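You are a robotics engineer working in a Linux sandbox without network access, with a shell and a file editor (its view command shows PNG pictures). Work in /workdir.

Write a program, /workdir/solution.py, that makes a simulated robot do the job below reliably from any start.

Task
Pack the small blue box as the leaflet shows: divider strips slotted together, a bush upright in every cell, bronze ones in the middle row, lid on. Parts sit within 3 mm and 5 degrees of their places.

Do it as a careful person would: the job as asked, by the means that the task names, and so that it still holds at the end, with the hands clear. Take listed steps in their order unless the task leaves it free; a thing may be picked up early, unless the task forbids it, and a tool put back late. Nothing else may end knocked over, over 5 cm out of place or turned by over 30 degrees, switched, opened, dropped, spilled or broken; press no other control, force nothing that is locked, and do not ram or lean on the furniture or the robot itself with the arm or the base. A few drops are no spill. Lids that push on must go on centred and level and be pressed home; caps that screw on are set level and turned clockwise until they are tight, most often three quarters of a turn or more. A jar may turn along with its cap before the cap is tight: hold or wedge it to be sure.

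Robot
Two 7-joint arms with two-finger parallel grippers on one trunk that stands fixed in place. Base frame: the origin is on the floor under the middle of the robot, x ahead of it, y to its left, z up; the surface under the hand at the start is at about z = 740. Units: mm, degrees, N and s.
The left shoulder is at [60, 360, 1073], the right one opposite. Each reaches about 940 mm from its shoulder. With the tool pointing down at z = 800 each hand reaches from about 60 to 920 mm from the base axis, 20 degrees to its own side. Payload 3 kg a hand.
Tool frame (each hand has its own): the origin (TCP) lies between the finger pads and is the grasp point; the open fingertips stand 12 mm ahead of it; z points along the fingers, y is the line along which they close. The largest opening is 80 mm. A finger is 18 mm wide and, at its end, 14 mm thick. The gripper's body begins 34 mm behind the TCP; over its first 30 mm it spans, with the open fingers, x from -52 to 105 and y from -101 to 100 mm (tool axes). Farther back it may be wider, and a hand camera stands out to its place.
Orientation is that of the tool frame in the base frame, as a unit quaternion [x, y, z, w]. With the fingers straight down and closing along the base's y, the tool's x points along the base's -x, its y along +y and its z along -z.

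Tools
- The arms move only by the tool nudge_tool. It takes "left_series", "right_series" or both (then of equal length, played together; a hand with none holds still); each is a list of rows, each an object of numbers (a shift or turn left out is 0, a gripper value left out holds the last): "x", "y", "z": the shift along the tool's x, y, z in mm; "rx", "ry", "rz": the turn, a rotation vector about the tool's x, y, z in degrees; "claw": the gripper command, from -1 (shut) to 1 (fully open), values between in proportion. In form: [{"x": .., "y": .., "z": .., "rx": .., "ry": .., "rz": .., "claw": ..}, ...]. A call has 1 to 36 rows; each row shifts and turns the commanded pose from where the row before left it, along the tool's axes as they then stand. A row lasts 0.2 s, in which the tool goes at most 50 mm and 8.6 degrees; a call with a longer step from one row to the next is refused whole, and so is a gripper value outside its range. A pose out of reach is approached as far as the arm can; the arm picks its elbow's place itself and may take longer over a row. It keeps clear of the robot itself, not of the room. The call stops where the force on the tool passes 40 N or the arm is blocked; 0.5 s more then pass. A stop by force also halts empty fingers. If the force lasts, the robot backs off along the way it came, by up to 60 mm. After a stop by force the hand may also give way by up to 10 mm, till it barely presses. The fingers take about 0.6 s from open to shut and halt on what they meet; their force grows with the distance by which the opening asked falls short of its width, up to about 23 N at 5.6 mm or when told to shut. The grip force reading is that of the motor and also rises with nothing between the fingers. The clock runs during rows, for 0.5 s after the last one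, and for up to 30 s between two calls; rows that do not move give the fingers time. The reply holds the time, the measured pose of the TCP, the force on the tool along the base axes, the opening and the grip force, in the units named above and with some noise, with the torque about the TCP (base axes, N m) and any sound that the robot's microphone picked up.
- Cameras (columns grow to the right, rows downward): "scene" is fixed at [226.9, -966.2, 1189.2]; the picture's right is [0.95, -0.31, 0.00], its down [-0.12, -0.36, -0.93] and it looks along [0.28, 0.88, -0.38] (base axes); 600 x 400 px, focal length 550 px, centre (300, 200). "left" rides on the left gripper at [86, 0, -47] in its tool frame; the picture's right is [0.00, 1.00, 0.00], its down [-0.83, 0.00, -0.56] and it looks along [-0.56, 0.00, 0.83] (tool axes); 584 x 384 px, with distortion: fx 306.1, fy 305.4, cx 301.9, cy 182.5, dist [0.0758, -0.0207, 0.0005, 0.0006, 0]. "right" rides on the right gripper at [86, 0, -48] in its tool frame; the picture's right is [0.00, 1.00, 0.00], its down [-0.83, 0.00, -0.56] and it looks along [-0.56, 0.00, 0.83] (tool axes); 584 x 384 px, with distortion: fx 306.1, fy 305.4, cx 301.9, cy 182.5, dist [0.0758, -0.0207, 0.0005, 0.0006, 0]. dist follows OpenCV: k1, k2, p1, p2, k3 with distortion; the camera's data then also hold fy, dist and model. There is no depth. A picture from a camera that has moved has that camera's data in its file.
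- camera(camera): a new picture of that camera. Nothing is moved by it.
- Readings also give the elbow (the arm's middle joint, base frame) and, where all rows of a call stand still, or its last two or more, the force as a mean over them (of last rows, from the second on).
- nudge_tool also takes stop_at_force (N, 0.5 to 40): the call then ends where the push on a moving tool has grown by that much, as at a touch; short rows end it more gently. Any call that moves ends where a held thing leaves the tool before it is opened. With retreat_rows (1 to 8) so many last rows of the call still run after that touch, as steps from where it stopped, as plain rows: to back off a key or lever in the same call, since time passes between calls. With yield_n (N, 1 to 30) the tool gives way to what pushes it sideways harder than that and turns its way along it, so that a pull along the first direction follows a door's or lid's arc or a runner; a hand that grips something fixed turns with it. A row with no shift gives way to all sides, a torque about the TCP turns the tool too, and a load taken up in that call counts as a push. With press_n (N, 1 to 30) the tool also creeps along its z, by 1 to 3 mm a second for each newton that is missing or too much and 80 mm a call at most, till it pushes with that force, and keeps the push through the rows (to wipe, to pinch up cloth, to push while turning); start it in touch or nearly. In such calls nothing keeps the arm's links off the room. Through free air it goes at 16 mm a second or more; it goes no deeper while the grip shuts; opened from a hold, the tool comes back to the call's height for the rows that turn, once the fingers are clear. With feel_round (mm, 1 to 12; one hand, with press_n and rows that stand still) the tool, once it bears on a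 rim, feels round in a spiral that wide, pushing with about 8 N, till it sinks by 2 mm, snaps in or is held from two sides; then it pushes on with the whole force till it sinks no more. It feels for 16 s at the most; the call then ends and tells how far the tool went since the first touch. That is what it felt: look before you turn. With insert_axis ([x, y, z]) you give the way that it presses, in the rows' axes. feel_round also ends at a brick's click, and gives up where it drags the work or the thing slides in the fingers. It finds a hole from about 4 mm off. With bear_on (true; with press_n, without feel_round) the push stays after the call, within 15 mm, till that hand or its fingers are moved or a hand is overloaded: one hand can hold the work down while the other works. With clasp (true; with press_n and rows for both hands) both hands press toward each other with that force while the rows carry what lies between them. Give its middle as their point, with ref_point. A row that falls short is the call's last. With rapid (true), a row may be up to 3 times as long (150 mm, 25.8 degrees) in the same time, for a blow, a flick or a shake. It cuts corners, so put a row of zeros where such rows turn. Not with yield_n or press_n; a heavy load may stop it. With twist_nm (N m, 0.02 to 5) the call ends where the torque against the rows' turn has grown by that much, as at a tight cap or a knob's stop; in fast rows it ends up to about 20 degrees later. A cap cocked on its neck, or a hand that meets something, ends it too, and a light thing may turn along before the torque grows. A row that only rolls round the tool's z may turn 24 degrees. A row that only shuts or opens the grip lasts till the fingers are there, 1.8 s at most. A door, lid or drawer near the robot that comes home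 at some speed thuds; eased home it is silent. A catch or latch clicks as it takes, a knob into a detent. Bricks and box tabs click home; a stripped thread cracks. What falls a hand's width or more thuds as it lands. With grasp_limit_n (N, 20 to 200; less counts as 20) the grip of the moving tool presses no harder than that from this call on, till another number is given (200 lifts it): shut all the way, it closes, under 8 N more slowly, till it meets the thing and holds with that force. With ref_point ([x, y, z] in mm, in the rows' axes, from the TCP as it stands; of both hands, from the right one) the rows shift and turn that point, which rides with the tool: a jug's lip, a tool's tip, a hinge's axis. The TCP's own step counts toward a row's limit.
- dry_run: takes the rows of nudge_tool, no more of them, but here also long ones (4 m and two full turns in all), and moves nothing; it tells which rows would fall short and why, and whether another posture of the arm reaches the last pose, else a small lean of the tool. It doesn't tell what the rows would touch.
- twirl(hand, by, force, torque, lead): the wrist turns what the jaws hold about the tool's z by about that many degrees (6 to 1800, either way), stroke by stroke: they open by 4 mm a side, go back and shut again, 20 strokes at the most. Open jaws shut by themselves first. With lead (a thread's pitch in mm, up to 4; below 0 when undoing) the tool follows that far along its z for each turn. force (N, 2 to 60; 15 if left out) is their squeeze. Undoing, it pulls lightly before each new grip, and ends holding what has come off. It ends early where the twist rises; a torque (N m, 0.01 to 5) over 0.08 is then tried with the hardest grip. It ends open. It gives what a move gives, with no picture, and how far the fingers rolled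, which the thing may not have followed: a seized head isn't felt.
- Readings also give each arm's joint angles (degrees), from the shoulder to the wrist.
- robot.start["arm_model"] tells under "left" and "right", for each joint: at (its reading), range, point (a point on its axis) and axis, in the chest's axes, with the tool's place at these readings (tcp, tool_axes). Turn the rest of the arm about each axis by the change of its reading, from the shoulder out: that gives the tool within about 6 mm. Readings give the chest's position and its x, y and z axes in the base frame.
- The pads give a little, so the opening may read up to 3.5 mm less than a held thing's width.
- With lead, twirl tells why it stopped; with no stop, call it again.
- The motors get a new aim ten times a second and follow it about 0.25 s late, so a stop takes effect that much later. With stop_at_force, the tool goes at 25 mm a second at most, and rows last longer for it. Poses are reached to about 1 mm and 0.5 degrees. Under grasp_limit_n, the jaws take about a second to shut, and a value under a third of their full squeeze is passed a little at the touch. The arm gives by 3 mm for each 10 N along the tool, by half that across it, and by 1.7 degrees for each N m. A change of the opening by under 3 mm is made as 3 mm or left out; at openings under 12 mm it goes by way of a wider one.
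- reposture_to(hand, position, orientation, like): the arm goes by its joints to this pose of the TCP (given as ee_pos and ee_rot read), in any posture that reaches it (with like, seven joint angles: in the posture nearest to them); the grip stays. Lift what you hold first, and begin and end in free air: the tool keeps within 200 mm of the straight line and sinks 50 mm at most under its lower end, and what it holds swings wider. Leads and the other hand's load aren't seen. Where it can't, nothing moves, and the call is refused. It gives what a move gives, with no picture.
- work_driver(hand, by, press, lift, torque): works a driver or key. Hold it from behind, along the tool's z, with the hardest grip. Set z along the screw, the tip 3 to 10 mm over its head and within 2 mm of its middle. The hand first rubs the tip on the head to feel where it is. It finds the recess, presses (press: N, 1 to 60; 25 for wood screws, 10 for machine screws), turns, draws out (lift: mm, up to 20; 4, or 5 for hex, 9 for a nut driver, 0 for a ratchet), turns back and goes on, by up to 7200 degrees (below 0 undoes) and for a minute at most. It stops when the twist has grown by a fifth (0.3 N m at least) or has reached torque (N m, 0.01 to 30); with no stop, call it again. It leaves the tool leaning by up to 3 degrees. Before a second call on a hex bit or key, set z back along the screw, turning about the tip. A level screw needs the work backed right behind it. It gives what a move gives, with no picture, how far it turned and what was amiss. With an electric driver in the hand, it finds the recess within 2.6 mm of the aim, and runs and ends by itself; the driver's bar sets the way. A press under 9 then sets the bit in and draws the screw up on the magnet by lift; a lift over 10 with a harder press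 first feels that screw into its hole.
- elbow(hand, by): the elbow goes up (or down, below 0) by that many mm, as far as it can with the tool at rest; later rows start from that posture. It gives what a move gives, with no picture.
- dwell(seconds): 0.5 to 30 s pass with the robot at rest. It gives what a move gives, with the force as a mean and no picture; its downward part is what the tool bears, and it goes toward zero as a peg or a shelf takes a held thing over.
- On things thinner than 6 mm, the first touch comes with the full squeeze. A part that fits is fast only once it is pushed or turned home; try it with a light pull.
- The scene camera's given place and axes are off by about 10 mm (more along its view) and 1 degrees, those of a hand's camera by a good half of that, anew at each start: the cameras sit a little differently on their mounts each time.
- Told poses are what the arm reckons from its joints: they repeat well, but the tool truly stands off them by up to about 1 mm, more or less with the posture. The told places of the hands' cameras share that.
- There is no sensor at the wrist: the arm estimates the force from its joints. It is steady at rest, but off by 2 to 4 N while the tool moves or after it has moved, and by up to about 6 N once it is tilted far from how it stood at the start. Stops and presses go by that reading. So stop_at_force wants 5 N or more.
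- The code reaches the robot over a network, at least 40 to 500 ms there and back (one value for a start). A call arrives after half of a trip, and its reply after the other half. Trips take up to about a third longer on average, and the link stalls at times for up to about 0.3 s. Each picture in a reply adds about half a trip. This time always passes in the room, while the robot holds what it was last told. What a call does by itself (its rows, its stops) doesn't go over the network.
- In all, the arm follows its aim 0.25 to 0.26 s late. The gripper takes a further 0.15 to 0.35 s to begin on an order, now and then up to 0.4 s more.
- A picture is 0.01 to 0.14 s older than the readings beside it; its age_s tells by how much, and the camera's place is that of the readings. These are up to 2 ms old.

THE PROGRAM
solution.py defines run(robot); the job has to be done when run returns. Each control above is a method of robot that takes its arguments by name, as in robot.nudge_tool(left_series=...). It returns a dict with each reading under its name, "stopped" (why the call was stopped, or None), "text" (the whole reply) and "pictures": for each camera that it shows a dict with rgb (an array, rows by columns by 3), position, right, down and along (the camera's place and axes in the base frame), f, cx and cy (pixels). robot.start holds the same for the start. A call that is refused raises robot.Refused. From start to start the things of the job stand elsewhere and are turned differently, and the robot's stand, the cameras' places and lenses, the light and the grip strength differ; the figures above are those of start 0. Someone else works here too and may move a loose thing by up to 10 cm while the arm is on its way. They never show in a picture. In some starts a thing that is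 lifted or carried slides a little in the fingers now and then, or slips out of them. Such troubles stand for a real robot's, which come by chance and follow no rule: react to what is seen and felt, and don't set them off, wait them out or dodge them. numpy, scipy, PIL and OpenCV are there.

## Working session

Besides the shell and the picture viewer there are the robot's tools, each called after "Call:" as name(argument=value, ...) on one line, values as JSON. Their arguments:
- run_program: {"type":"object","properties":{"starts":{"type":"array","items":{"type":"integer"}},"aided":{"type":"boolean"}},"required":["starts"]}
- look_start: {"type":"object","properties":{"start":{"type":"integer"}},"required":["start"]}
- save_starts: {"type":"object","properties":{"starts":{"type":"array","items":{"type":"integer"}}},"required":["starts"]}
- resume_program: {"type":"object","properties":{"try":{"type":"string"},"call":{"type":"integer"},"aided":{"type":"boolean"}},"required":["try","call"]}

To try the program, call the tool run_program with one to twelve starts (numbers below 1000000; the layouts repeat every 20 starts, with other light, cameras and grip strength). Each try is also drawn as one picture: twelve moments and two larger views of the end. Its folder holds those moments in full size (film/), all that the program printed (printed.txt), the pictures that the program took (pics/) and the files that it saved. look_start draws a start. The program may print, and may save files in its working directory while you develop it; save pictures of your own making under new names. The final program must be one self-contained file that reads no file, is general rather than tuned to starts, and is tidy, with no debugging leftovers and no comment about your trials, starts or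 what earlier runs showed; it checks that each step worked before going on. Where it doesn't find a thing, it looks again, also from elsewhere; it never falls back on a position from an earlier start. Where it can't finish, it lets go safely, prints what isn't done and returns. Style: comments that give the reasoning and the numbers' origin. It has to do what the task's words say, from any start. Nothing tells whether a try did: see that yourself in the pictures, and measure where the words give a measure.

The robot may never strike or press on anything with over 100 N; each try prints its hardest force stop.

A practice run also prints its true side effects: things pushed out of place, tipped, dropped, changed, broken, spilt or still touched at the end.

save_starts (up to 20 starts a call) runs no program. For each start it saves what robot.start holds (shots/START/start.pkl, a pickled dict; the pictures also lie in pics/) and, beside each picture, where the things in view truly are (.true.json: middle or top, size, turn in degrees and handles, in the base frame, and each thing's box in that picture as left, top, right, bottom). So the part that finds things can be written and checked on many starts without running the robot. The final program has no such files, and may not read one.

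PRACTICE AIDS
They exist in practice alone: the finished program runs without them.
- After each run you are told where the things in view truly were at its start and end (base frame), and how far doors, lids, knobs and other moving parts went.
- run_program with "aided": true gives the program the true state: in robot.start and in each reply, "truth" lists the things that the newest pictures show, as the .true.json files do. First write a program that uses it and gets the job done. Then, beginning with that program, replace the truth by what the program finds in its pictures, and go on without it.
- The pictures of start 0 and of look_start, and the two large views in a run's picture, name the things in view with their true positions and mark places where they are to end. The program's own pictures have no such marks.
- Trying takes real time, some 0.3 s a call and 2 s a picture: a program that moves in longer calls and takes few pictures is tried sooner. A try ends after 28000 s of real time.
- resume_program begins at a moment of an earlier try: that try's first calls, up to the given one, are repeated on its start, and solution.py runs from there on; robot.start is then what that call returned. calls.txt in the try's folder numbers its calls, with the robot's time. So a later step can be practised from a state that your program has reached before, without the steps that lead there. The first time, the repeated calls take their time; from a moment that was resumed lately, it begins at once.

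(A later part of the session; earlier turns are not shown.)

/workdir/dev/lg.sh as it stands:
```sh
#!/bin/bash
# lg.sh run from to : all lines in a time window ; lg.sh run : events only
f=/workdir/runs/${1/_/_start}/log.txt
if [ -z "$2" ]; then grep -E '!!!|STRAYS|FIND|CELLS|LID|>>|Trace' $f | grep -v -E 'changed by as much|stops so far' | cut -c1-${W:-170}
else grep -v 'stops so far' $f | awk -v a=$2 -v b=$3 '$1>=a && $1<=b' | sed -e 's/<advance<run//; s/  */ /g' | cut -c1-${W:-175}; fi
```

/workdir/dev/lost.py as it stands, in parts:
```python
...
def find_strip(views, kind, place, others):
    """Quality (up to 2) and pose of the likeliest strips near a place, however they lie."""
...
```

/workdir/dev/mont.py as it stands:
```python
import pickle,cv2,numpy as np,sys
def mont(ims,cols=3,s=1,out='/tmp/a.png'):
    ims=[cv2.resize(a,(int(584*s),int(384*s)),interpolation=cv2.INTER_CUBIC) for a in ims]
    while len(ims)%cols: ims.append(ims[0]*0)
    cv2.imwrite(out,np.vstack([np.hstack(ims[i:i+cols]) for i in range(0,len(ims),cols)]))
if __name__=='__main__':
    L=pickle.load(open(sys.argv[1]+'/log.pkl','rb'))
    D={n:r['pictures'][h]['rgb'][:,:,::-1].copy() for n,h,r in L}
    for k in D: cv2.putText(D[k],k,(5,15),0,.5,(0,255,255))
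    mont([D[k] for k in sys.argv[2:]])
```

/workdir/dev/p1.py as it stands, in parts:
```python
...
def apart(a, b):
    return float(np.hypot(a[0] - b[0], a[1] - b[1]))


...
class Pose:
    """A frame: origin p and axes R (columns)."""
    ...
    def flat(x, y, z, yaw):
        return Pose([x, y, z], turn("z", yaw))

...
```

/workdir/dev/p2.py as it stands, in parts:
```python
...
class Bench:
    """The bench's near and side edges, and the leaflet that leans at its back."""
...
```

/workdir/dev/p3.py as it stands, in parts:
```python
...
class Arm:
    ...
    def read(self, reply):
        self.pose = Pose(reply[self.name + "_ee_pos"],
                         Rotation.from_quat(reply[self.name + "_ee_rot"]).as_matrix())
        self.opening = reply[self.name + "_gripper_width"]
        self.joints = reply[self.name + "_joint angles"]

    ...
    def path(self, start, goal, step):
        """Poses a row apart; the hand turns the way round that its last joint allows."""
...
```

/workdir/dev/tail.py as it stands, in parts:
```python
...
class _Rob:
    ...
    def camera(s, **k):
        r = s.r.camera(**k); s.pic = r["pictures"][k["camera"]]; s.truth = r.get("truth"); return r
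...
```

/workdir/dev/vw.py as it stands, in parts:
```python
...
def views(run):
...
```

Call:
run_program(starts=[51,52,53,54,56,57,58,59], aided=true)

```text
start 51: the program ran to its end; ended at 1103 s after 532 calls; force stops 0; side effects: none; picture: runs/019_start51/film.png
truly, at the start (base frame, mm): small transit box middle [637.0, -77.0, 763.0], turned 29.0 degrees; long divider strip middle [589.0, 207.0, 762.0], turned -83.0 degrees; long divider strip middle [619.0, 211.0, 762.0], turned -83.0 degrees; short divider strip middle [500.0, 196.0, 762.0], turned -83.0 degrees; short divider strip middle [530.0, 200.0, 762.0], turned -83.0 degrees; short divider strip middle [560.0, 203.0, 762.0], turned -83.0 degrees; steel bush middle [656.0, -320.0, 760.0], turned 158.0 degrees; steel bush middle [709.0, -493.0, 760.0], turned -89.0 degrees; steel bush middle [533.0, -268.0, 760.0], turned -66.0 degrees; steel bush middle [825.0, -111.0, 760.0], turned 81.0 degrees; bronze bush middle [552.0, -369.0, 760.0], turned 7.0 degrees; bronze bush middle [710.0, -236.0, 760.0], turned -110.0 degrees; bronze bush middle [638.0, -244.0, 760.0], turned 137.0 degrees; bronze bush middle [615.0, -410.0, 760.0], turned 126.0 degrees; steel bush middle [851.0, -331.0, 760.0], turned -129.0 degrees; steel bush middle [826.0, -476.0, 760.0], turned 56.0 degrees
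truly, at the end (base frame, mm): small transit box middle [636.0, -77.0, 763.0], turned 29.0 degrees; long divider strip middle [618.0, 129.0, 754.0], turned 98.0 degrees; long divider strip middle [647.0, -96.0, 760.0], turned -151.0 degrees; short divider strip middle [504.0, 197.0, 762.0], turned -83.0 degrees; short divider strip middle [536.0, 201.0, 762.0], turned -83.0 degrees; short divider strip middle [566.0, 204.0, 762.0], turned -83.0 degrees; steel bush middle [656.0, -320.0, 760.0], turned 158.0 degrees; steel bush middle [709.0, -493.0, 760.0], turned -89.0 degrees; steel bush middle [533.0, -268.0, 760.0], turned -66.0 degrees; steel bush middle [825.0, -111.0, 760.0], turned 81.0 degrees; bronze bush middle [552.0, -369.0, 760.0], turned 7.0 degrees; bronze bush middle [710.0, -236.0, 760.0], turned -110.0 degrees; bronze bush middle [638.0, -244.0, 760.0], turned 137.0 degrees; bronze bush middle [615.0, -410.0, 760.0], turned 126.0 degrees; steel bush middle [851.0, -331.0, 760.0], turned -129.0 degrees; steel bush middle [826.0, -476.0, 760.0], turned 56.0 degrees
Setback: a part slipped out of the left hand
Setback: a part slipped out of the left hand
Setback: a part slipped out of the left hand
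Setback: no long strip was found in the rack
Setback: the fingers missed the fallen strip
Setback: no long strip was found in the rack
Setback: the fingers missed the fallen strip
Setback: no long strip was found in the rack
 move
    reply = self.robot.nudge_tool(**{self.name + "_series": rows}, **options)
  File "solution.py", line 2276, in _nudge
    return _Rob.__getattr__(s, "nudge_tool")(**k)
           ~~~~~~~~~~~~~~~~~~~~~~~~~~~~~~~~~^^^^^
  File "solution.py", line 2204, in f
    if _T[0] > _LIMIT[0] or _time.time() - _T0 > 1.7 * _LIMIT[0]: raise RuntimeError('dev time limit')
                                                                  ^^^^^^^^^^^^^^^^^^^^^^^^^^^^^^^^^^^^
RuntimeError: dev time limit

t 1102.4 real 1190 looks 216

start 52: the program ran to its end; ended at 1101 s after 543 calls; force stops 0; side effects: none; picture: runs/019_start52/film.png
truly, at the start (base frame, mm): small transit box middle [534.0, -17.0, 763.0], turned 72.0 degrees; long divider strip middle [460.0, 276.0, 762.0], turned -92.0 degrees; long divider strip middle [490.0, 275.0, 762.0], turned -92.0 degrees; short divider strip middle [370.0, 279.0, 762.0], turned -92.0 degrees; short divider strip middle [400.0, 278.0, 762.0], turned -92.0 degrees; short divider strip middle [430.0, 277.0, 762.0], turned -92.0 degrees; steel bush middle [560.0, -203.0, 760.0], turned -111.0 degrees; steel bush middle [506.0, -451.0, 760.0], turned 159.0 degrees; steel bush middle [611.0, -365.0, 760.0], turned 155.0 degrees; steel bush middle [434.0, -164.0, 760.0], turned 13.0 degrees; bronze bush middle [683.0, -400.0, 760.0], turned 73.0 degrees; bronze bush middle [518.0, -536.0, 760.0], turned 11.0 degrees; bronze bush middle [673.0, -81.0, 760.0], turned -66.0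 degrees; bronze bush middle [410.0, -341.0, 760.0], turned 179.0 degrees; steel bush middle [354.0, -421.0, 760.0], turned 112.0 degrees; steel bush middle [525.0, -344.0, 760.0], turned -74.0 degrees
truly, at the end (base frame, mm): small transit box middle [534.0, -16.0, 763.0], turned 72.0 degrees; long divider strip middle [556.0, -23.0, 760.0], turned -108.0 degrees; long divider strip middle [485.0, 145.0, 764.0], turned -99.0 degrees; short divider strip middle [370.0, 279.0, 762.0], turned -92.0 degrees; short divider strip middle [400.0, 278.0, 762.0], turned -92.0 degrees; short divider strip middle [430.0, 277.0, 762.0], turned -92.0 degrees; steel bush middle [560.0, -203.0, 760.0], turned -111.0 degrees; steel bush middle [506.0, -451.0, 760.0], turned 159.0 degrees; steel bush middle [611.0, -365.0, 760.0], turned 155.0 degrees; steel bush middle [434.0, -164.0, 760.0], turned 13.0 degrees; bronze bush middle [683.0, -400.0, 760.0], turned 73.0 degrees; bronze bush middle [518.0, -536.0, 760.0], turned 11.0 degrees; bronze bush middle [673.0, -81.0, 760.0], turned -66.0 degrees; bronze bush middle [410.0, -341.0, 760.0], turned 179.0 degrees; steel bush middle [354.0, -421.0, 760.0], turned 112.0 degrees; steel bush middle [525.0, -344.0, 760.0], turned -74.0 degrees
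Setback: a part slipped out of the left hand
Setback: a part slipped out of the left hand
Setback: a loose long strip wasn't found
Setback: the left arm fell short
Setback: a loose long strip wasn't found
Setback: a loose long strip wasn't found
Setback: a loose long strip wasn't found
 move
    reply = self.robot.nudge_tool(**{self.name + "_series": rows}, **options)
  File "solution.py", line 2276, in _nudge
    return _Rob.__getattr__(s, "nudge_tool")(**k)
           ~~~~~~~~~~~~~~~~~~~~~~~~~~~~~~~~~^^^^^
  File "solution.py", line 2204, in f
    if _T[0] > _LIMIT[0] or _time.time() - _T0 > 1.7 * _LIMIT[0]: raise RuntimeError('dev time limit')
                                                                  ^^^^^^^^^^^^^^^^^^^^^^^^^^^^^^^^^^^^
RuntimeError: dev time limit

t 1101.0 real 1307 looks 235

start 53: the program ran to its end; ended at 676 s after 345 calls; force stops 0; side effects: none; picture: runs/019_start53/film.png
truly, at the start (base frame, mm): small transit box middle [537.0, -42.0, 763.0], turned -60.0 degrees; long divider strip middle [521.0, 203.0, 762.0], turned -90.0 degrees; long divider strip middle [551.0, 204.0, 762.0], turned -90.0 degrees; short divider strip middle [431.0, 203.0, 762.0], turned -90.0 degrees; short divider strip middle [461.0, 203.0, 762.0], turned -90.0 degrees; short divider strip middle [491.0, 203.0, 762.0], turned -90.0 degrees; steel bush middle [549.0, -561.0, 760.0], turned -98.0 degrees; steel bush middle [411.0, -456.0, 760.0], turned 70.0 degrees; steel bush middle [642.0, -251.0, 760.0], turned 86.0 degrees; steel bush middle [506.0, -315.0, 760.0], turned -150.0 degrees; bronze bush middle [637.0, -337.0, 760.0], turned 152.0 degrees; bronze bush middle [581.0, -404.0, 760.0], turned -18.0 degrees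; bronze bush middle [717.0, -187.0, 760.0], turned -170.0 degrees; bronze bush middle [541.0, -246.0, 760.0], turned -128.0 degrees; steel bush middle [465.0, -201.0, 760.0], turned -42.0 degrees; steel bush middle [509.0, -470.0, 760.0], turned -137.0 degrees
truly, at the end (base frame, mm): small transit box middle [537.0, -42.0, 763.0], turned -59.0 degrees; long divider strip middle [556.0, -31.0, 760.0], turned -60.0 degrees; long divider strip middle [518.0, -53.0, 760.0], turned -59.0 degrees; short divider strip middle [537.0, -42.0, 760.0], turned -149.0 degrees; short divider strip middle [559.0, -80.0, 760.0], turned -149.0 degrees; short divider strip middle [514.0, -4.0, 760.0], turned -149.0 degrees; steel bush middle [549.0, -561.0, 760.0], turned -98.0 degrees; steel bush middle [411.0, -456.0, 760.0], turned 70.0 degrees; steel bush middle [642.0, -251.0, 760.0], turned 86.0 degrees; steel bush middle [506.0, -315.0, 760.0], turned -150.0 degrees; bronze bush middle [637.0, -337.0, 760.0], turned 152.0 degrees; bronze bush middle [581.0, -404.0, 760.0], turned -18.0 degrees; bronze bush middle [717.0, -187.0, 760.0], turned -170.0 degrees; bronze bush middle [541.0, -246.0, 760.0], turned -128.0 degrees; steel bush middle [465.0, -201.0, 760.0], turned -42.0 degrees; steel bush middle [509.0, -470.0, 760.0], turned -137.0 degrees
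Setback: a part slipped out of the left hand
Setback: a part slipped out of the left hand
Setback: a part slipped out of the left hand
The box is packed.
t 675.4 real 776 looks 127

start 54: the program ran to its end; ended at 768 s after 408 calls; force stops 0; side effects: none; picture: runs/019_start54/film.png
truly, at the start (base frame, mm): small transit box middle [573.0, 46.0, 763.0], turned -163.0 degrees; long divider strip middle [592.0, 250.0, 762.0], turned -96.0 degrees; long divider strip middle [622.0, 247.0, 762.0], turned -96.0 degrees; short divider strip middle [502.0, 259.0, 762.0], turned -96.0 degrees; short divider strip middle [532.0, 256.0, 762.0], turned -96.0 degrees; short divider strip middle [562.0, 253.0, 762.0], turned -96.0 degrees; steel bush middle [574.0, -344.0, 760.0], turned 69.0 degrees; steel bush middle [687.0, -238.0, 760.0], turned 73.0 degrees; steel bush middle [672.0, -150.0, 760.0], turned 73.0 degrees; steel bush middle [732.0, -16.0, 760.0], turned -11.0 degrees; bronze bush middle [790.0, -164.0, 760.0], turned -1.0 degrees; bronze bush middle [499.0, -212.0, 760.0], turned 85.0 degrees; bronze bush middle [795.0, 19.0, 760.0], turned -61.0 degrees; bronze bush middle [755.0, -347.0, 760.0], turned -164.0 degrees; steel bush middle [594.0, -205.0, 760.0], turned 155.0 degrees; steel bush middle [641.0, -470.0, 760.0], turned 112.0 degrees
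truly, at the end (base frame, mm): small transit box middle [573.0, 46.0, 763.0], turned -163.0 degrees; long divider strip middle [582.0, 33.0, 767.0], turned 26.0 degrees; long divider strip middle [622.0, 247.0, 762.0], turned -96.0 degrees; short divider strip middle [502.0, 259.0, 762.0], turned -96.0 degrees; short divider strip middle [532.0, 256.0, 762.0], turned -96.0 degrees; short divider strip middle [562.0, 253.0, 762.0], turned -96.0 degrees; steel bush middle [574.0, -344.0, 760.0], turned 69.0 degrees; steel bush middle [687.0, -238.0, 760.0], turned 73.0 degrees; steel bush middle [672.0, -150.0, 760.0], turned 73.0 degrees; steel bush middle [732.0, -16.0, 760.0], turned -11.0 degrees; bronze bush middle [790.0, -164.0, 760.0], turned -1.0 degrees; bronze bush middle [499.0, -212.0, 760.0], turned 85.0 degrees; bronze bush middle [795.0, 19.0, 760.0], turned -61.0 degrees; bronze bush middle [755.0, -347.0, 760.0], turned -164.0 degrees; steel bush middle [594.0, -205.0, 760.0], turned 155.0 degrees; steel bush middle [641.0, -470.0, 760.0], turned 112.0 degrees
Setback: a part slipped out of the left hand
Setback: a part slipped out of the left hand
Setback: there is no room to lay a strip down
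Setback: there is no room to lay a strip down
Setback: there is no room to lay a strip down
Setback: there is no room to lay a strip down
Not finished: 5 strips and 12 bushes aren't in their places, and the lid isn't on
t 767.9 real 900 looks 162

start 56: the program ran to its end; ended at 1031 s after 551 calls; force stops 2, the hardest at 40 N; side effects: none; picture: runs/019_start56/film.png
truly, at the start (base frame, mm): small transit box middle [634.0, 21.0, 763.0], turned -174.0 degrees; long divider strip middle [492.0, 227.0, 762.0], turned -90.0 degrees; long divider strip middle [522.0, 227.0, 762.0], turned -90.0 degrees; short divider strip middle [402.0, 227.0, 762.0], turned -90.0 degrees; short divider strip middle [432.0, 227.0, 762.0], turned -90.0 degrees; short divider strip middle [462.0, 227.0, 762.0], turned -90.0 degrees; steel bush middle [493.0, -78.0, 760.0], turned 67.0 degrees; steel bush middle [595.0, -136.0, 760.0], turned 75.0 degrees; steel bush middle [689.0, -100.0, 760.0], turned 133.0 degrees; steel bush middle [669.0, -315.0, 760.0], turned -124.0 degrees; bronze bush middle [623.0, -196.0, 760.0], turned 91.0 degrees; bronze bush middle [499.0, -286.0, 760.0], turned 170.0 degrees; bronze bush middle [490.0, -203.0, 760.0], turned -100.0 degrees; bronze bush middle [603.0, -289.0, 760.0], turned -92.0 degrees; steel bush middle [509.0, -444.0, 760.0], turned 156.0 degrees; steel bush middle [611.0, -415.0, 760.0], turned 89.0 degrees
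truly, at the end (base frame, mm): small transit box middle [637.0, 20.0, 763.0], turned -171.0 degrees; long divider strip middle [640.0, -2.0, 760.0], turned -171.0 degrees; long divider strip middle [633.0, 41.0, 760.0], turned 9.0 degrees; short divider strip middle [637.0, 20.0, 760.0], turned -81.0 degrees; short divider strip middle [594.0, 13.0, 760.0], turned -81.0 degrees; short divider strip middle [680.0, 27.0, 760.0], turned -81.0 degrees; steel bush middle [493.0, -78.0, 760.0], turned 67.0 degrees; steel bush middle [595.0, -136.0, 760.0], turned 75.0 degrees; steel bush middle [689.0, -100.0, 760.0], turned 133.0 degrees; steel bush middle [669.0, -315.0, 760.0], turned -124.0 degrees; bronze bush middle [623.0, -196.0, 760.0], turned 91.0 degrees; bronze bush middle [499.0, -286.0, 760.0], turned 170.0 degrees; bronze bush middle [490.0, -203.0, 760.0], turned -100.0 degrees; bronze bush middle [603.0, -289.0, 760.0], turned -92.0 degrees; steel bush middle [509.0, -444.0, 760.0], turned 156.0 degrees; steel bush middle [611.0, -415.0, 760.0], turned 89.0 degrees
Setback: a part slipped out of the left hand
Setback: a part slipped out of the left hand
Setback: the box isn't where it was
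Setback: a part slipped out of the left hand
The box is packed.
t 1030.6 real 1272 looks 191

start 57: the program ran to its end; ended at 791 s after 442 calls; force stops 0; side effects: none; picture: runs/019_start57/film.png
truly, at the start (base frame, mm): small transit box middle [630.0, 50.0, 763.0], turned 48.0 degrees; long divider strip middle [497.0, 331.0, 762.0], turned -67.0 degrees; long divider strip middle [525.0, 342.0, 762.0], turned -67.0 degrees; short divider strip middle [414.0, 296.0, 762.0], turned -67.0 degrees; short divider strip middle [442.0, 308.0, 762.0], turned -67.0 degrees; short divider strip middle [470.0, 319.0, 762.0], turned -67.0 degrees; steel bush middle [418.0, -223.0, 760.0], turned -62.0 degrees; steel bush middle [535.0, -448.0, 760.0], turned -69.0 degrees; steel bush middle [628.0, -212.0, 760.0], turned -110.0 degrees; steel bush middle [383.0, -49.0, 760.0], turned -4.0 degrees; bronze bush middle [502.0, -265.0, 760.0], turned -25.0 degrees; bronze bush middle [464.0, -131.0, 760.0], turned 152.0 degrees; bronze bush middle [423.0, -318.0, 760.0], turned 2.0 degrees; bronze bush middle [587.0, -303.0, 760.0], turned -17.0 degrees; steel bush middle [477.0, -325.0, 760.0], turned -175.0 degrees; steel bush middle [632.0, -379.0, 760.0], turned -129.0 degrees
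truly, at the end (base frame, mm): small transit box middle [634.0, 48.0, 763.0], turned 48.0 degrees; long divider strip middle [650.0, 33.0, 760.0], turned -132.0 degrees; long divider strip middle [617.0, 62.0, 760.0], turned -132.0 degrees; short divider strip middle [634.0, 47.0, 760.0], turned -42.0 degrees; short divider strip middle [605.0, 15.0, 760.0], turned -42.0 degrees; short divider strip middle [663.0, 80.0, 760.0], turned -42.0 degrees; steel bush middle [418.0, -223.0, 760.0], turned -62.0 degrees; steel bush middle [535.0, -448.0, 760.0], turned -69.0 degrees; steel bush middle [628.0, -212.0, 760.0], turned -110.0 degrees; steel bush middle [383.0, -49.0, 760.0], turned -4.0 degrees; bronze bush middle [502.0, -265.0, 760.0], turned -25.0 degrees; bronze bush middle [464.0, -131.0, 760.0], turned 152.0 degrees; bronze bush middle [423.0, -318.0, 760.0], turned 2.0 degrees; bronze bush middle [587.0, -303.0, 760.0], turned -17.0 degrees; steel bush middle [477.0, -325.0, 760.0], turned -175.0 degrees; steel bush middle [632.0, -379.0, 760.0], turned -129.0 degrees
Setback: a part slipped out of the left hand
Setback: a part slipped out of the left hand
Setback: a part slipped out of the left hand
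The box is packed.
t 790.9 real 966 looks 155

start 58: the program ran to its end; ended at 910 s after 451 calls; force stops 0; side effects: none; picture: runs/019_start58/film.png
truly, at the start (base frame, mm): small transit box middle [707.0, -13.0, 763.0], turned -58.0 degrees; long divider strip middle [616.0, 212.0, 762.0], turned -82.0 degrees; long divider strip middle [646.0, 216.0, 762.0], turned -82.0 degrees; short divider strip middle [527.0, 200.0, 762.0], turned -82.0 degrees; short divider strip middle [557.0, 204.0, 762.0], turned -82.0 degrees; short divider strip middle [587.0, 208.0, 762.0], turned -82.0 degrees; steel bush middle [608.0, -422.0, 760.0], turned 173.0 degrees; steel bush middle [774.0, -299.0, 760.0], turned -147.0 degrees; steel bush middle [544.0, 23.0, 760.0], turned -122.0 degrees; steel bush middle [681.0, -426.0, 760.0], turned 7.0 degrees; bronze bush middle [637.0, -216.0, 760.0], turned -75.0 degrees; bronze bush middle [561.0, -47.0, 760.0], turned 26.0 degrees; bronze bush middle [804.0, -192.0, 760.0], turned 54.0 degrees; bronze bush middle [671.0, -312.0, 760.0], turned 114.0 degrees; steel bush middle [500.0, -177.0, 760.0], turned 38.0 degrees; steel bush middle [563.0, -262.0, 760.0], turned 165.0 degrees
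truly, at the end (base frame, mm): small transit box middle [700.0, 1.0, 763.0], turned -58.0 degrees; long divider strip middle [718.0, 13.0, 760.0], turned -58.0 degrees; long divider strip middle [681.0, -11.0, 760.0], turned -58.0 degrees; short divider strip middle [700.0, 1.0, 760.0], turned -148.0 degrees; short divider strip middle [723.0, -36.0, 760.0], turned -148.0 degrees; short divider strip middle [676.0, 38.0, 760.0], turned -148.0 degrees; steel bush middle [608.0, -422.0, 760.0], turned 173.0 degrees; steel bush middle [774.0, -299.0, 760.0], turned -147.0 degrees; steel bush middle [544.0, 23.0, 760.0], turned -122.0 degrees; steel bush middle [681.0, -426.0, 760.0], turned 7.0 degrees; bronze bush middle [637.0, -216.0, 760.0], turned -75.0 degrees; bronze bush middle [561.0, -47.0, 760.0], turned 26.0 degrees; bronze bush middle [804.0, -192.0, 760.0], turned 54.0 degrees; bronze bush middle [671.0, -312.0, 760.0], turned 114.0 degrees; steel bush middle [500.0, -177.0, 760.0], turned 38.0 degrees; steel bush middle [563.0, -262.0, 760.0], turned 165.0 degrees
Setback: a part slipped out of the left hand
Setback: a part slipped out of the left hand
Setback: a part slipped out of the left hand
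Setback: the left arm fell short
Setback: the left arm fell short
The box is packed.
t 909.4 real 1007 looks 163

start 59: the program ran to its end; ended at 897 s after 460 calls; force stops 0; side effects: none; picture: runs/019_start59/film.png
truly, at the start (base frame, mm): small transit box middle [646.0, 97.0, 763.0], turned 76.0 degrees; long divider strip middle [481.0, 250.0, 762.0], turned -88.0 degrees; long divider strip middle [511.0, 251.0, 762.0], turned -88.0 degrees; short divider strip middle [391.0, 246.0, 762.0], turned -88.0 degrees; short divider strip middle [421.0, 247.0, 762.0], turned -88.0 degrees; short divider strip middle [451.0, 249.0, 762.0], turned -88.0 degrees; steel bush middle [666.0, -59.0, 760.0], turned -92.0 degrees; steel bush middle [473.0, -270.0, 760.0], turned -64.0 degrees; steel bush middle [542.0, -413.0, 760.0], turned 52.0 degrees; steel bush middle [551.0, -137.0, 760.0], turned 112.0 degrees; bronze bush middle [593.0, -232.0, 760.0], turned 55.0 degrees; bronze bush middle [624.0, -406.0, 760.0], turned 167.0 degrees; bronze bush middle [387.0, -262.0, 760.0], turned 140.0 degrees; bronze bush middle [739.0, -305.0, 760.0], turned -15.0 degrees; steel bush middle [518.0, -21.0, 760.0], turned -67.0 degrees; steel bush middle [426.0, -95.0, 760.0], turned -157.0 degrees
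truly, at the end (base frame, mm): small transit box middle [621.0, 82.0, 763.0], turned 75.0 degrees; long divider strip middle [642.0, 76.0, 760.0], turned -105.0 degrees; long divider strip middle [518.0, -344.0, 741.0], turned -158.0 degrees; short divider strip middle [392.0, 246.0, 762.0], turned -87.0 degrees; short divider strip middle [422.0, 247.0, 762.0], turned -87.0 degrees; short divider strip middle [452.0, 249.0, 762.0], turned -87.0 degrees; steel bush middle [666.0, -59.0, 760.0], turned -92.0 degrees; steel bush middle [473.0, -270.0, 760.0], turned -64.0 degrees; steel bush middle [542.0, -413.0, 760.0], turned 52.0 degrees; steel bush middle [551.0, -137.0, 760.0], turned 112.0 degrees; bronze bush middle [593.0, -232.0, 760.0], turned 55.0 degrees; bronze bush middle [624.0, -406.0, 760.0], turned 167.0 degrees; bronze bush middle [387.0, -262.0, 760.0], turned 140.0 degrees; bronze bush middle [739.0, -305.0, 760.0], turned -15.0 degrees; steel bush middle [518.0, -21.0, 760.0], turned -67.0 degrees; steel bush middle [426.0, -95.0, 760.0], turned -157.0 degrees
Setback: a part slipped out of the left hand
Setback: a part slipped out of the left hand
Setback: a part slipped out of the left hand
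Setback: a loose long strip wasn't found
Setback: a fallen strip is out of reach
Setback: a loose long strip wasn't found
Not finished: 4 strips and 12 bushes aren't in their places, and the lid isn't on
t 896.6 real 1061 looks 189
```

```bash
cd /workdir; for s in 51 52 54 59; do echo == $s; W=165 dev/lg.sh 019_$s | grep -v CELLS | head -22; done
```

```text
== 51
 105.5 !!! Setback a part slipped out of the left hand
 194.5 FIND long [('1.58', 'P[617.2  63.  754.2] r[-115.2   -1.7   -0.2]')] truth [(617.0, 63.0, 756.0, -115.0, 0)]
 303.5      >> heard: thud
 306.4 !!! Setback a part slipped out of the left hand
 400.6 FIND long [('1.27', 'P[616.7  42.1 755.3] r[60.1  2.   0.2]')] truth [(616.0, 41.0, 756.0, -120.0, 0)]
 424.9 FIND long [('1.07', 'P[615.5  40.  755.7] r[-119.8   -0.4    0.4]')] truth [(616.0, 41.0, 756.0, -120.0, 0)]
 449.4 FIND long [('1.33', 'P[616.4  40.8 753.6] r[60.4  1.4  1. ]')] truth [(616.0, 41.0, 756.0, -120.0, 0)]
 474.3 FIND long [('1.49', 'P[616.4  41.9 755.8] r[59.5  0.8  1.1]')] truth [(616.0, 41.0, 756.0, -120.0, 0)]
 587.4 !!! Setback a part slipped out of the left hand
 692.8 !!! Setback no long strip was found in the rack
 783.4 FIND long [('1.72', 'P[618.3 128.9 754.5] r[98.4 -8.2 87. ]')] truth [(618.0, 129.0, 754.0, 98.0, 90)]
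 804.3 !!! Setback the fingers missed the fallen strip
 881.4 !!! Setback no long strip was found in the rack
 966.5 FIND long [('1.70', 'P[618.2 128.6 754.4] r[-81.6   8.1 -86.6]')] truth [(618.0, 129.0, 754.0, 98.0, 90)]
 990.2 !!! Setback the fingers missed the fallen strip
1073.5 !!! Setback no long strip was found in the rack
1102.4 Traceback (most recent call last):
== 52
 119.7 !!! Setback a part slipped out of the left hand
 199.6 FIND long [('1.51', 'P[512.9 -16.8 781.9] r[71.2 15.5 -0.1]')] truth [(513.0, -16.0, 782.0, -109.0, 15)]
 304.2 !!! Setback a part slipped out of the left hand
 379.7 FIND long [('1.18', 'P[386.2 296.8 765.2] r[  88.2    0.4 -131.5]')] truth [(485.0, 145.0, 764.0, -99.0, 6)]
 402.4 FIND long [('1.02', 'P[742.9  -4.9 769.1] r[136.4 -35.4 127.6]')] truth [(485.0, 145.0, 764.0, -99.0, 6)]
 424.3 FIND long [('0.95', 'P[303.4 361.7 759.3] r[-88.9  -1.3 166.2]')] truth [(485.0, 145.0, 764.0, -99.0, 6)]
 446.8 FIND long [('1.32', 'P[259.2 -59.2 765.3] r[-141.    36.6  -66.6]')] truth [(485.0, 145.0, 764.0, -99.0, 6)]
 468.3 FIND long [('1.26', 'P[769.7  83.4 752.8] r[ 84.4   0.1 -55.1]')] truth [(485.0, 145.0, 764.0, -99.0, 6)]
 468.3 !!! Setback a loose long strip wasn't found
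 551.9 FIND long [('1.02', 'P[762.9  86.5 753.8] r[ 82.9   1.5 -46.1]')] truth [(485.0, 145.0, 764.0, -99.0, 6)]
 570.3      >> left hand out of reach, approached as far as the arm can: row 12 (row 12: joint 1 at its end (1 is at the shoulder); short by 6.0 mm and 5.0 degrees)
 571.1      >> left hand out of reach, approached as far as the arm can: row 1 (row 1: joint 1 at its end (1 is at the shoulder); short by 5.0 mm and 3.0 degrees)
 571.1 !!! Setback the left arm fell short
 654.2 FIND long [('1.01', 'P[742.2  -0.9 773.8] r[ -60.9   30.8 -135.2]')] truth [(485.0, 145.0, 764.0, -99.0, 6)]
 676.0 FIND long [('0.93', 'P[553.2 -23.2 772.8] r[-107.7   -0.1  -25.3]')] truth [(485.0, 145.0, 764.0, -99.0, 6)]
 697.5 FIND long [('1.08', 'P[301.4 339.4 756.8] r[-90.7   0.5 167.5]')] truth [(485.0, 145.0, 764.0, -99.0, 6)]
 719.2 FIND long [('1.08', 'P[367.9 293.1 836.4] r[ 87.7  -1.1 179.2]')] truth [(485.0, 145.0, 764.0, -99.0, 6)]
 741.1 FIND long [('0.90', 'P[556.9 -25.  767.1] r[-104.8   -9.6   -0.2]')] truth [(485.0, 145.0, 764.0, -99.0, 6)]
 741.1 !!! Setback a loose long strip wasn't found
 825.1 FIND long [('1.16', 'P[546.9 -22.6 775.4] r[-107.8    0.5    6.5]')] truth [(485.0, 145.0, 764.0, -99.0, 6)]
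 847.4 FIND long [('1.13', 'P[558.4 -21.7 751. ] r[73.3 -5.5  1.8]')] truth [(485.0, 145.0, 764.0, -99.0, 6)]
 868.0 FIND long [('1.06', 'P[304.1 362.2 759.4] r[-89.8  -0.4 -14.7]')] truth [(485.0, 145.0, 764.0, -99.0, 6)]
== 54
  88.6 !!! Setback a part slipped out of the left hand
 165.1 FIND long [('1.14', 'P[587.6 205.7 771.8] r[71.7  0.1 -0.1]')] truth [(588.0, 206.0, 772.0, -108.0, 0)]
 187.7 FIND long [('1.37', 'P[587.2 205.8 771. ] r[71.6  0.4  0.4]')] truth [(588.0, 206.0, 772.0, -108.0, 0)]
 209.5 FIND long [('1.67', 'P[587.5 206.  772.6] r[71.6  0.2 -0. ]')] truth [(588.0, 206.0, 772.0, -108.0, 0)]
 314.0 !!! Setback a part slipped out of the left hand
 392.6 FIND long [('1.77', 'P[581.6  33.1 768. ] r[ 25.7 -14.1  86.1]')] truth [(583.0, 33.0, 767.0, 26.0, 88)]
 405.2 !!! Setback there is no room to lay a strip down
 488.9 FIND long [('1.79', 'P[581.8  32.8 767.8] r[ 25.5 -14.2  86.7]')] truth [(583.0, 33.0, 767.0, 25.0, 88)]
 501.4 !!! Setback there is no room to lay a strip down
 590.9 FIND long [('1.75', 'P[581.3  32.3 767.8] r[ 25.6 -14.   85.5]')] truth [(582.0, 33.0, 767.0, 26.0, 88)]
 602.4 !!! Setback there is no room to lay a strip down
 687.0 FIND long [('1.76', 'P[580.9  32.4 768. ] r[ 25.7 -14.1  87.1]')] truth [(582.0, 33.0, 767.0, 26.0, 88)]
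 698.8 !!! Setback there is no room to lay a strip down
== 59
 167.7 !!! Setback a part slipped out of the left hand
 244.1 !!! Setback a part slipped out of the left hand
 322.1 FIND long [('1.64', 'P[601.4  87.  785.5] r[-102.8   -6.1   -4.2]')] truth [(601.0, 86.0, 785.0, -103.0, 7)]
 422.8 !!! Setback a part slipped out of the left hand
 500.7 FIND long [('1.87', 'P[512.3 140.7 751.4] r[-97.6   6.2 -87. ]')] truth [(513.0, 140.0, 751.0, -98.0, 91)]
 540.4 FIND long [] truth [(513.0, 140.0, 751.0, -98.0, 91), (518.0, -344.0, 741.0, -158.0, 90)]
 556.7 FIND long [('1.22', 'P[792.1  39.6 769.6] r[-87.5   0.3  31. ]')] truth [(518.0, -344.0, 741.0, -158.0, 90)]
 578.0 FIND long [('1.06', 'P[276.5 343.5 770.4] r[ 149.5   35.7 -109.6]')] truth [(518.0, -344.0, 741.0, -158.0, 90)]
 599.1 FIND long [('0.93', 'P[363.  296.7 792.1] r[-90.2   0.   -4. ]')] truth [(518.0, -344.0, 741.0, -158.0, 90)]
 621.0 FIND long [('1.16', 'P[649.   77.9 751. ] r[72.1  3.2  5.8]')] truth [(518.0, -344.0, 741.0, -158.0, 90)]
 621.0 !!! Setback a loose long strip wasn't found
 702.6 FIND long [('1.22', 'P[638.8  77.7 766.2] r[-102.2    4.8   -0.3]')] truth [(518.0, -344.0, 741.0, -158.0, 90)]
 723.7 FIND long [('1.42', 'P[793.3  51.3 752. ] r[ 92.2   0.1 146.3]')] truth [(518.0, -344.0, 741.0, -158.0, 90)]
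 723.7 !!! Setback a fallen strip is out of reach
 802.2 FIND long [('1.26', 'P[645.2  81.6 755. ] r[ 79.  -10.1   0.9]')] truth [(518.0, -344.0, 741.0, -158.0, 90)]
 823.7 FIND long [('1.32', 'P[640.1  77.7 768. ] r[73.3  7.2  0.1]')] truth [(518.0, -344.0, 741.0, -158.0, 90)]
 845.0 FIND long [('1.19', 'P[346.9 336.8 752.5] r[  90.1    0.1 -171.8]')] truth [(518.0, -344.0, 741.0, -158.0, 90)]
 866.0 FIND long [('1.23', 'P[690.8  63.9 772.3] r[-104.7   -0.3 -153.2]')] truth [(518.0, -344.0, 741.0, -158.0, 90)]
 887.6 FIND long [('1.42', 'P[342.7 278.4 754.8] r[ 89.8  -0.2 -11.2]')] truth [(518.0, -344.0, 741.0, -158.0, 90)]
 887.6 !!! Setback a loose long strip wasn't found
```

```bash
cd /workdir; cat dev/t34.py; cat dev/vw.py; W=150 dev/lg.sh 019_51 783 806 | grep -v -E 'circle'; W=100 dev/lg.sh 019_52 355 380 | grep LOOK;  W=100 dev/lg.sh 019_51 380 450 | grep LOOK
```

```text
exec(open('dev/vw.py').read())
CASES=[('017_start42',48,(644,23,788)),('017_start42',53,(632,225,757)),('017_start43',64,(568,124,757)),('017_start46',46,(694,-31,776)),('017_start46',63,(649,6,783)),('017_start47',44,(491,150,741)),('017_start47',49,(489,155,759)),('017_start48',39,(498,114,801)),('017_start48',44,(516,114,787)),('017_start48',44,(452,121,772)),('017_start49',67,(593,190,772)),('017_start50',44,(423,61,779)),('015_start34',-1,None),('015_start36',-1,None)]
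def tpose(t): return Pose.flat(*t['centre'][:2],t['centre'][2]+16,t['yaw'])
ims=[]
for n,(run,i,c) in list(enumerate(CASES))[int(sys.argv[1])::2]:
    V=views(run)
    if i<0: i=max(v.i for v in V if v.who.startswith('circle'))-3
    vs=V[i:i+4]; T=list({tuple(t['centre']):t for v in vs for t in v.truth if 'divider' in t['name']}.values())
    me=min(T,key=lambda t:np.linalg.norm(np.array(t['centre'])-c)) if c else max(T,key=lambda t:t['tilt']+abs(t['centre'][2]-761))
    kind=me['name'].split()[0]; t0=time.time()
    place=np.mean([v.camera.p+v.camera.R[:,2]*220 for v in vs],0)
    F_=find_strip(vs,kind,place,[tpose(t) for t in T if t is not me and t['tilt']<2])
    err=lambda p:np.linalg.norm(p([0,0,-16])-me['centre'])
    print(n,run[:3],run[9:],kind,me['tilt'],'%.1fs'%(time.time()-t0),' '.join('%.2f/%.0f/t%.0f'%(q,err(p),np.degrees(np.arccos(p.R[2,2]))) for q,p in F_[:2]),'| wrong:',next(('%.2f'%q for q,p in F_ if err(p)>6),''))
    if F_:
        v=max(vs,key=lambda v:v.sees(F_[0][1](strip_body(kind))).sum()+abs(F_[0][1].local(v.camera.p)[1])/300); im=dots(bgr(v),v,F_[0][1](Edges.join(face_edges(kind)).points)); cv2.imwrite('/tmp/c%02d.png'%n,im)
import sys,pickle,json,time,os
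sys.path.insert(0,'dev')
exec(open('dev/p1.py').read()+open('dev/p2.py').read()+open('dev/stray.py').read()+open('dev/lost.py').read()+open('dev/p3.py').read())
from mont import mont
np.set_printoptions(precision=2,suppress=True,linewidth=170)
class FA: pass
def views(run):
    o=[]
    for d in pickle.load(open(f'runs/{run}/views.pkl','rb')):
        a=FA(); a.name=d['h']; a.opening=d['opening']; a.camera_error=Pose(*d['err']); a.mount=Pose(*d['mount']); a.table=d['table']; a.offset=d.get('offset',np.zeros(3)); a.balance=d['balance']
        p=dict(d['pic']); p['rgb']=cv2.imdecode(p['rgb'],1); v=View(p,a); v.who=d['who']; v.t=d['t']; v.i=len(o)
        t=d['truth']; v.truth=(t['things'] if isinstance(t,dict) else t) or []; o.append(v)
    # sweep and calibration pictures get the arm's first finished calibration
    for h in('left','right'):
        later=[v for v in o if v.arm.name==h and not v.who.startswith(('sweep','calibrate','circle<measure_box<survey','circle<measure_box<inspect'))]
        for v in o:
            if later and v.arm.name==h and v.i<later[0].i:
                w=later[0].arm; v.arm.camera_error,v.arm.table,v.arm.balance,v.arm.mount,v.arm.offset=w.camera_error,w.table,w.balance,w.mount,w.offset
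    return o
def bgr(v): 
    im=v.raw[:,:,::-1].copy(); cv2.putText(im,'%d %s'%(v.i,v.who[:30]),(5,15),0,.5,(0,255,255)); return im
def dots(im,v,P,c=(0,0,255)):
    for q in v.project(P).reshape(-1,2):
        if np.abs(q).max()<2000: cv2.circle(im,(int(round(q[0])),int(round(q[1]))),1,c,-1)
    return im
if __name__=='__main__' and len(sys.argv)>1 and sys.argv[0].endswith('vw.py'):
    ims=[]
    for a in sys.argv[1:]:
        r,ii=a.split(':'); V=views(r.replace('_','_start')); ims+=[bgr(V[int(i)]) for i in ii.split(',')]
    mont(ims,cols=3 if len(ims)>4 or len(ims)==3 else 2,s=.8 if len(ims)>6 else 1)
def ortho(vs,z=TABLE,grid=BENCH):
    tot=np.zeros((*grid.shape,3)); n=np.zeros(grid.shape)
    for v in vs:
        im,seen=v.rectified(grid.points(z)); w=seen/(distances(grid.points(z),v.camera.p)+60)**4; tot+=im*w[...,None]; n+=w
    return np.ascontiguousarray((tot/np.maximum(n,1e-30)[...,None]).clip(0,255).astype(np.uint8)[::-1,::-1,::-1])
 783.4 FIND long [('1.72', 'P[618.3 128.9 754.5] r[98.4 -8.2 87. ]')] truth [(618.0, 129.0, 754.0, 98.0, 90)]
 791.4 L _nudge<park<use 10 [580.3 480.1 999.6] w 80.0 F [ 0.1 -0.2 -0.3] q [ 56 7 -70 126 8 51 -19] 
 795.7 R _nudge<travel<fetch_strip 16 [627.9 54.4 808.5] w 38.8 F [ 0.5 -0.8 -0.8] q [ 13 52 29 87 -30 49 -46] 
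 797.0 R _nudge<travel<fetch_strip 2 [628.9 53.8 808.9] w 38.8 F [ 0.1 -0.6 0.5] q [ 13 51 29 88 -30 49 -46] 
 798.3 R _nudge<take<fetch_strip 2 [629.3 53.9 786.8] w 38.8 F [ 0.4 -0.9 0.5] q [ 13 54 28 86 -30 48 -46] 
 801.0 R _nudge<lower<take 9 [629. 54.3 763.4] w 38.8 F [-0.2 -1. -0.2] q [ 14 56 27 85 -31 46 -46] 
 802.9 R _nudge<grip<_grip2 1 [629. 54.3 763.4] w 0.0 F [-0.2 -1. -0.2] q [ 14 56 27 85 -31 46 -46] 
 804.3 R _nudge<grip<_grip2 1 [629. 54.3 763.4] w 39.0 F [-0.3 -0.9 -0.3] q [ 14 56 27 85 -31 46 -46] 
 804.3 !!! Setback the fingers missed the fallen strip
 369.2 LOOK 78 left circle<seek_strip<fetch_strip
 372.5 LOOK 79 left circle<seek_strip<fetch_strip
 376.2 LOOK 80 left circle<seek_strip<fetch_strip
 379.7 LOOK 81 left circle<seek_strip<fetch_strip
 388.3 LOOK 74 left circle<seek_strip<fetch_strip
 392.2 LOOK 75 left circle<seek_strip<fetch_strip
 396.5 LOOK 76 left circle<seek_strip<fetch_strip
 400.6 LOOK 77 left circle<seek_strip<fetch_strip
 413.1 LOOK 78 left circle<seek_strip<fetch_strip
 417.0 LOOK 79 left circle<seek_strip<fetch_strip
 421.0 LOOK 80 left circle<seek_strip<fetch_strip
 424.9 LOOK 81 left circle<seek_strip<fetch_strip
 437.2 LOOK 82 left circle<seek_strip<fetch_strip
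 441.1 LOOK 83 left circle<seek_strip<fetch_strip
 445.4 LOOK 84 left circle<seek_strip<fetch_strip
 449.4 LOOK 85 left circle<seek_strip<fetch_strip
```

```bash
cd /workdir; python dev/vw.py 019_52:78,79,80,81 019_51:74,75,76,77,79
```

```text
(no output)
```

View /tmp/a.png

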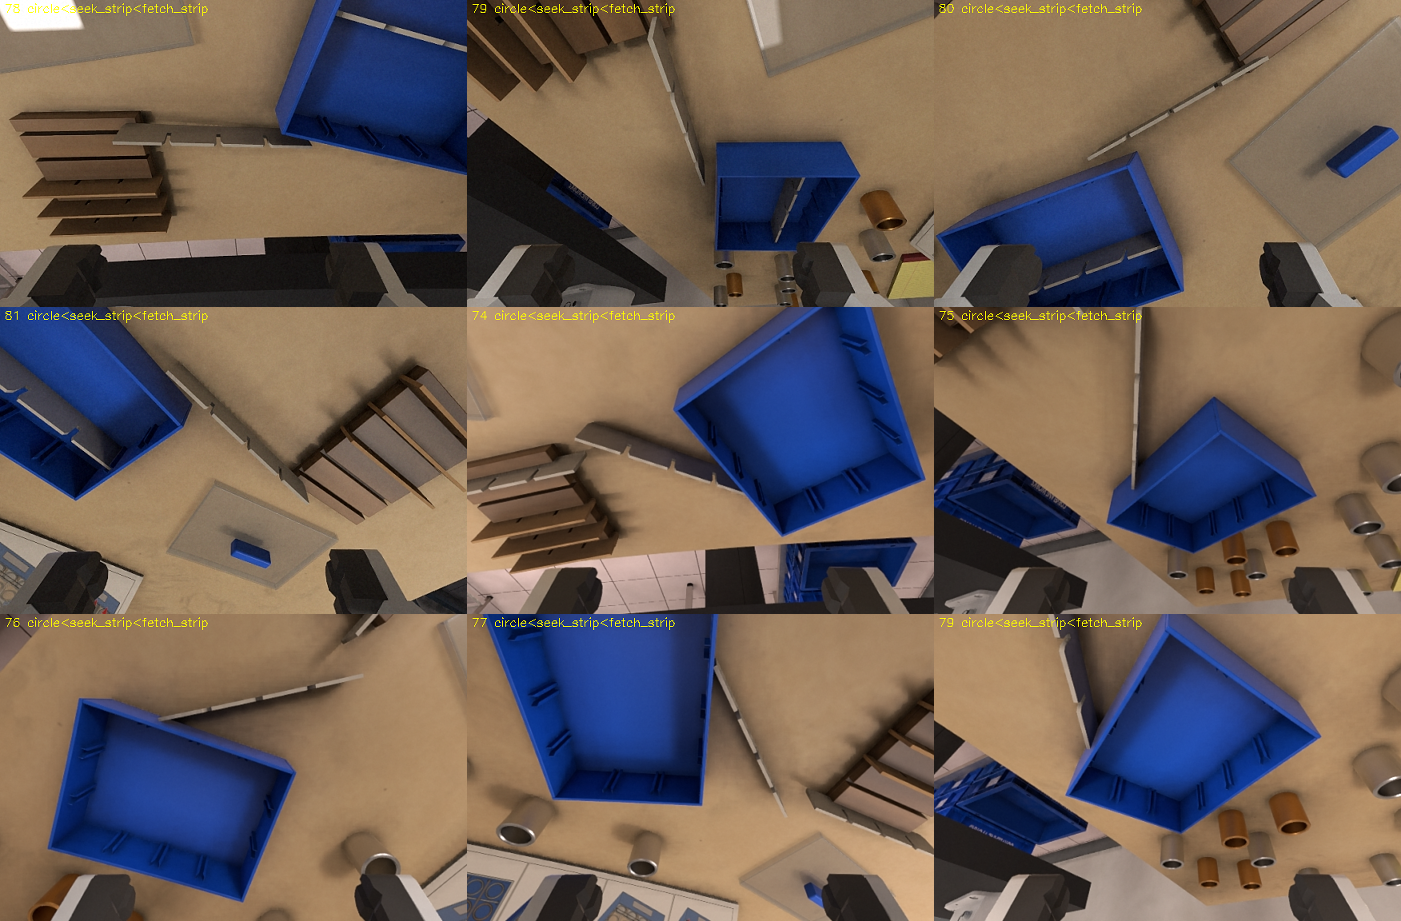

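```bash
cd /workdir; nproc; cat > dev/t35.py <<'E'
exec(open('dev/vw.py').read())
import re,glob
from multiprocessing import Pool
def tpose(t): return Pose.flat(*t['centre'][:2],t['centre'][2]+16,t['yaw'])
def cases(run):
    V=views(run); L=open(f'runs/{run}/log.txt').read().split('\n'); out=[]; last=None; seen={}
    bench=Bench(V[:12])
    for n,l in enumerate(L):
        m=re.search(r'LOOK (\d+)',l)
        if m: last=int(m.group(1))
        if ' FIND ' in l:
            kind=l.split()[2]; vs=[v for v in V[last-3:last+1] if 'seek_strip' in v.who and V[last].t-v.t<18]
            T={}
            for v in V[max(0,last-25):last+1]:
                if V[last].t-v.t<18 or not T:
                    for t in v.truth:
                        if 'divider' in t['name']: T[tuple(np.round(np.array(t['centre'])/6))]=t
            T=list(T.values())
            loose=[t for t in T if kind in t['name'] and (t['tilt']>1 or t['centre'][2] not in (760,762))]
            key=tuple(np.round(np.array(loose[0]['centre'])/6)) if loose else None
            seen[key]=seen.get(key,0)+1
            if len(loose)==1 and seen[key]<=5 and len(vs)>1 and loose[0]['centre'][2]<793: out.append((run,last,kind,vs,loose[0],[tpose(t) for t in T if t is not loose[0]],bench))
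    return out
def work(run):
    res=[]
    for run,last,kind,vs,me,others,bench in cases(run):
        place=np.mean([v.camera.p+v.camera.R[:,2]*220 for v in vs],0); t0=time.time()
        F_=find_strip(vs,kind,place,others,*([bench] if find_strip.__code__.co_argcount>4 else []))
        err=lambda p:np.linalg.norm(p([0,0,-16])-me['centre'])
        right=next(((q,p) for q,p in F_ if err(p)<7),None); wrong=next(((q,p) for q,p in F_ if err(p)>=7),None)
        res.append((run,last,kind,me['tilt'],apart(place,me['centre']),right and right[0],wrong and wrong[0],wrong and (np.round(wrong[1]([0,0,-16])).astype(int).tolist(),round(err(wrong[1]))),time.time()-t0))
    return res
if __name__=='__main__':
    runs=[os.path.basename(p) for p in sorted(glob.glob('runs/01[89]_*'))]
    with Pool(4) as P: R=sum(P.map(work,runs,1),[])
    pickle.dump(R,open('/tmp/t35.pkl','wb'))
    for r in R:
        if r[3]<80 or (r[5] or 0)<1.55 or (r[6] or 0)>1.2: print(r[0][:3],r[0][9:],r[1],r[2][0],'t%d d%d'%r[3:5],'R %.2f W %.2f'%(r[5] or 0,r[6] or 0),r[7] if (r[6] or 0)>1.1 else '')
    print(len(R),np.mean([r[8] for r in R]))
E
OMP_NUM_THREADS=1 timeout 550 python dev/t35.py
```

```text
2
018 51 148 s t90 d51 R 1.65 W 1.20 ([577, -18, 757], 93)
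018 52 44 l t22 d28 R 1.77 W 1.17 ([488, 51, 781], 11)
018 52 52 l t22 d79 R 0.00 W 0.96 
018 52 56 l t22 d237 R 0.00 W 1.03 
018 52 60 l t22 d49 R 0.00 W 1.24 ([560, -22, 749], 104)
018 52 64 l t22 d99 R 0.00 W 0.94 
018 53 76 l t90 d123 R 0.00 W 1.01 
018 53 80 l t90 d361 R 0.00 W 1.11 ([733, -54, 777], 435)
018 53 84 l t90 d114 R 0.00 W 0.99 
018 53 88 l t90 d163 R 0.00 W 1.24 ([746, 23, 768], 379)
018 53 92 l t90 d345 R 0.00 W 1.11 ([260, -81, 743], 465)
018 54 44 l t0 d20 R 1.69 W 0.00 
018 54 56 l t0 d54 R 0.00 W 1.15 ([621, 246, 772], 54)
018 54 60 l t0 d154 R 0.00 W 1.19 ([619, 36, 760], 160)
018 54 64 l t0 d66 R 0.00 W 1.10 ([616, 247, 772], 54)
018 54 85 l t90 d15 R 1.76 W 1.43 ([588, 159, 750], 9)
018 54 89 l t90 d10 R 1.83 W 1.39 ([601, 153, 750], 9)
018 55 58 l t27 d71 R 1.50 W 1.29 ([662, 67, 766], 11)
018 55 66 l t27 d91 R 0.00 W 1.13 ([742, -69, 774], 159)
018 55 70 l t27 d212 R 0.00 W 1.21 ([628, 240, 764], 175)
018 55 74 l t27 d172 R 0.00 W 1.11 ([595, 250, 753], 194)
018 55 78 l t27 d91 R 0.00 W 0.95 
018 55 156 l t0 d45 R 1.80 W 0.00 
018 57 56 l t90 d206 R 0.00 W 1.03 
018 57 113 l t90 d190 R 0.00 W 1.11 ([341, 412, 752], 312)
018 57 117 l t90 d155 R 0.00 W 1.17 ([800, -25, 763], 338)
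018 57 121 l t90 d182 R 0.00 W 1.00 
018 58 57 l t18 d16 R 1.58 W 0.00 
018 58 65 l t18 d40 R 0.00 W 0.95 
018 58 69 l t18 d202 R 0.00 W 0.91 
018 58 73 l t18 d166 R 0.00 W 1.21 ([868, 163, 756], 209)
018 58 126 s t82 d53 R 1.76 W 1.24 ([698, 229, 759], 148)
018 58 158 s t90 d22 R 1.68 W 1.29 ([593, 204, 776], 130)
019 51 40 l t0 d33 R 1.58 W 1.45 ([620, 61, 762], 7)
019 51 77 l t0 d45 R 1.27 W 0.00 
019 51 81 l t0 d120 R 1.01 W 0.67 
019 51 85 l t0 d170 R 1.32 W 0.93 
019 51 89 l t0 d145 R 1.49 W 1.03 
019 52 44 l t15 d20 R 1.51 W 0.00 
019 52 81 l t6 d19 R 0.61 W 1.15 ([386, 292, 765], 177)
019 52 85 l t6 d172 R 0.00 W 0.99 
019 52 89 l t6 d140 R 0.54 W 0.96 
019 52 93 l t6 d133 R 0.00 W 1.32 ([259, -59, 765], 304)
019 52 97 l t6 d129 R 0.00 W 1.26 ([770, 83, 752], 292)
019 53 40 l t2 d33 R 1.51 W 0.00 
019 53 77 l t18 d23 R 1.56 W 0.00 
019 54 40 l t0 d50 R 1.13 W 1.06 
019 54 44 l t0 d162 R 1.37 W 1.21 ([580, 184, 770], 24)
019 54 48 l t0 d49 R 1.66 W 0.67 
019 54 145 l t88 d7 R 1.76 W 1.20 ([579, 31, 773], 7)
019 56 154 l t93 d61 R 1.83 W 1.25 ([637, 9, 771], 171)
019 57 89 s t10 d71 R 1.66 W 1.06 
019 58 74 l t20 d32 R 1.69 W 0.89 
019 58 111 l t15 d11 R 1.68 W 0.00 
019 59 74 l t7 d15 R 1.64 W 0.00 
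019 59 148 l t90 d373 R 0.00 W 1.14 ([650, 75, 759], 440)
019 59 152 l t90 d437 R 0.00 W 1.29 ([791, 49, 754], 479)
019 59 172 l t90 d415 R 0.00 W 1.24 ([645, 82, 755], 444)
019 59 176 l t90 d438 R 0.00 W 1.30 ([640, 78, 768], 440)
019 59 180 l t90 d600 R 0.00 W 1.19 ([347, 337, 752], 702)
78 8.955966545985294
```

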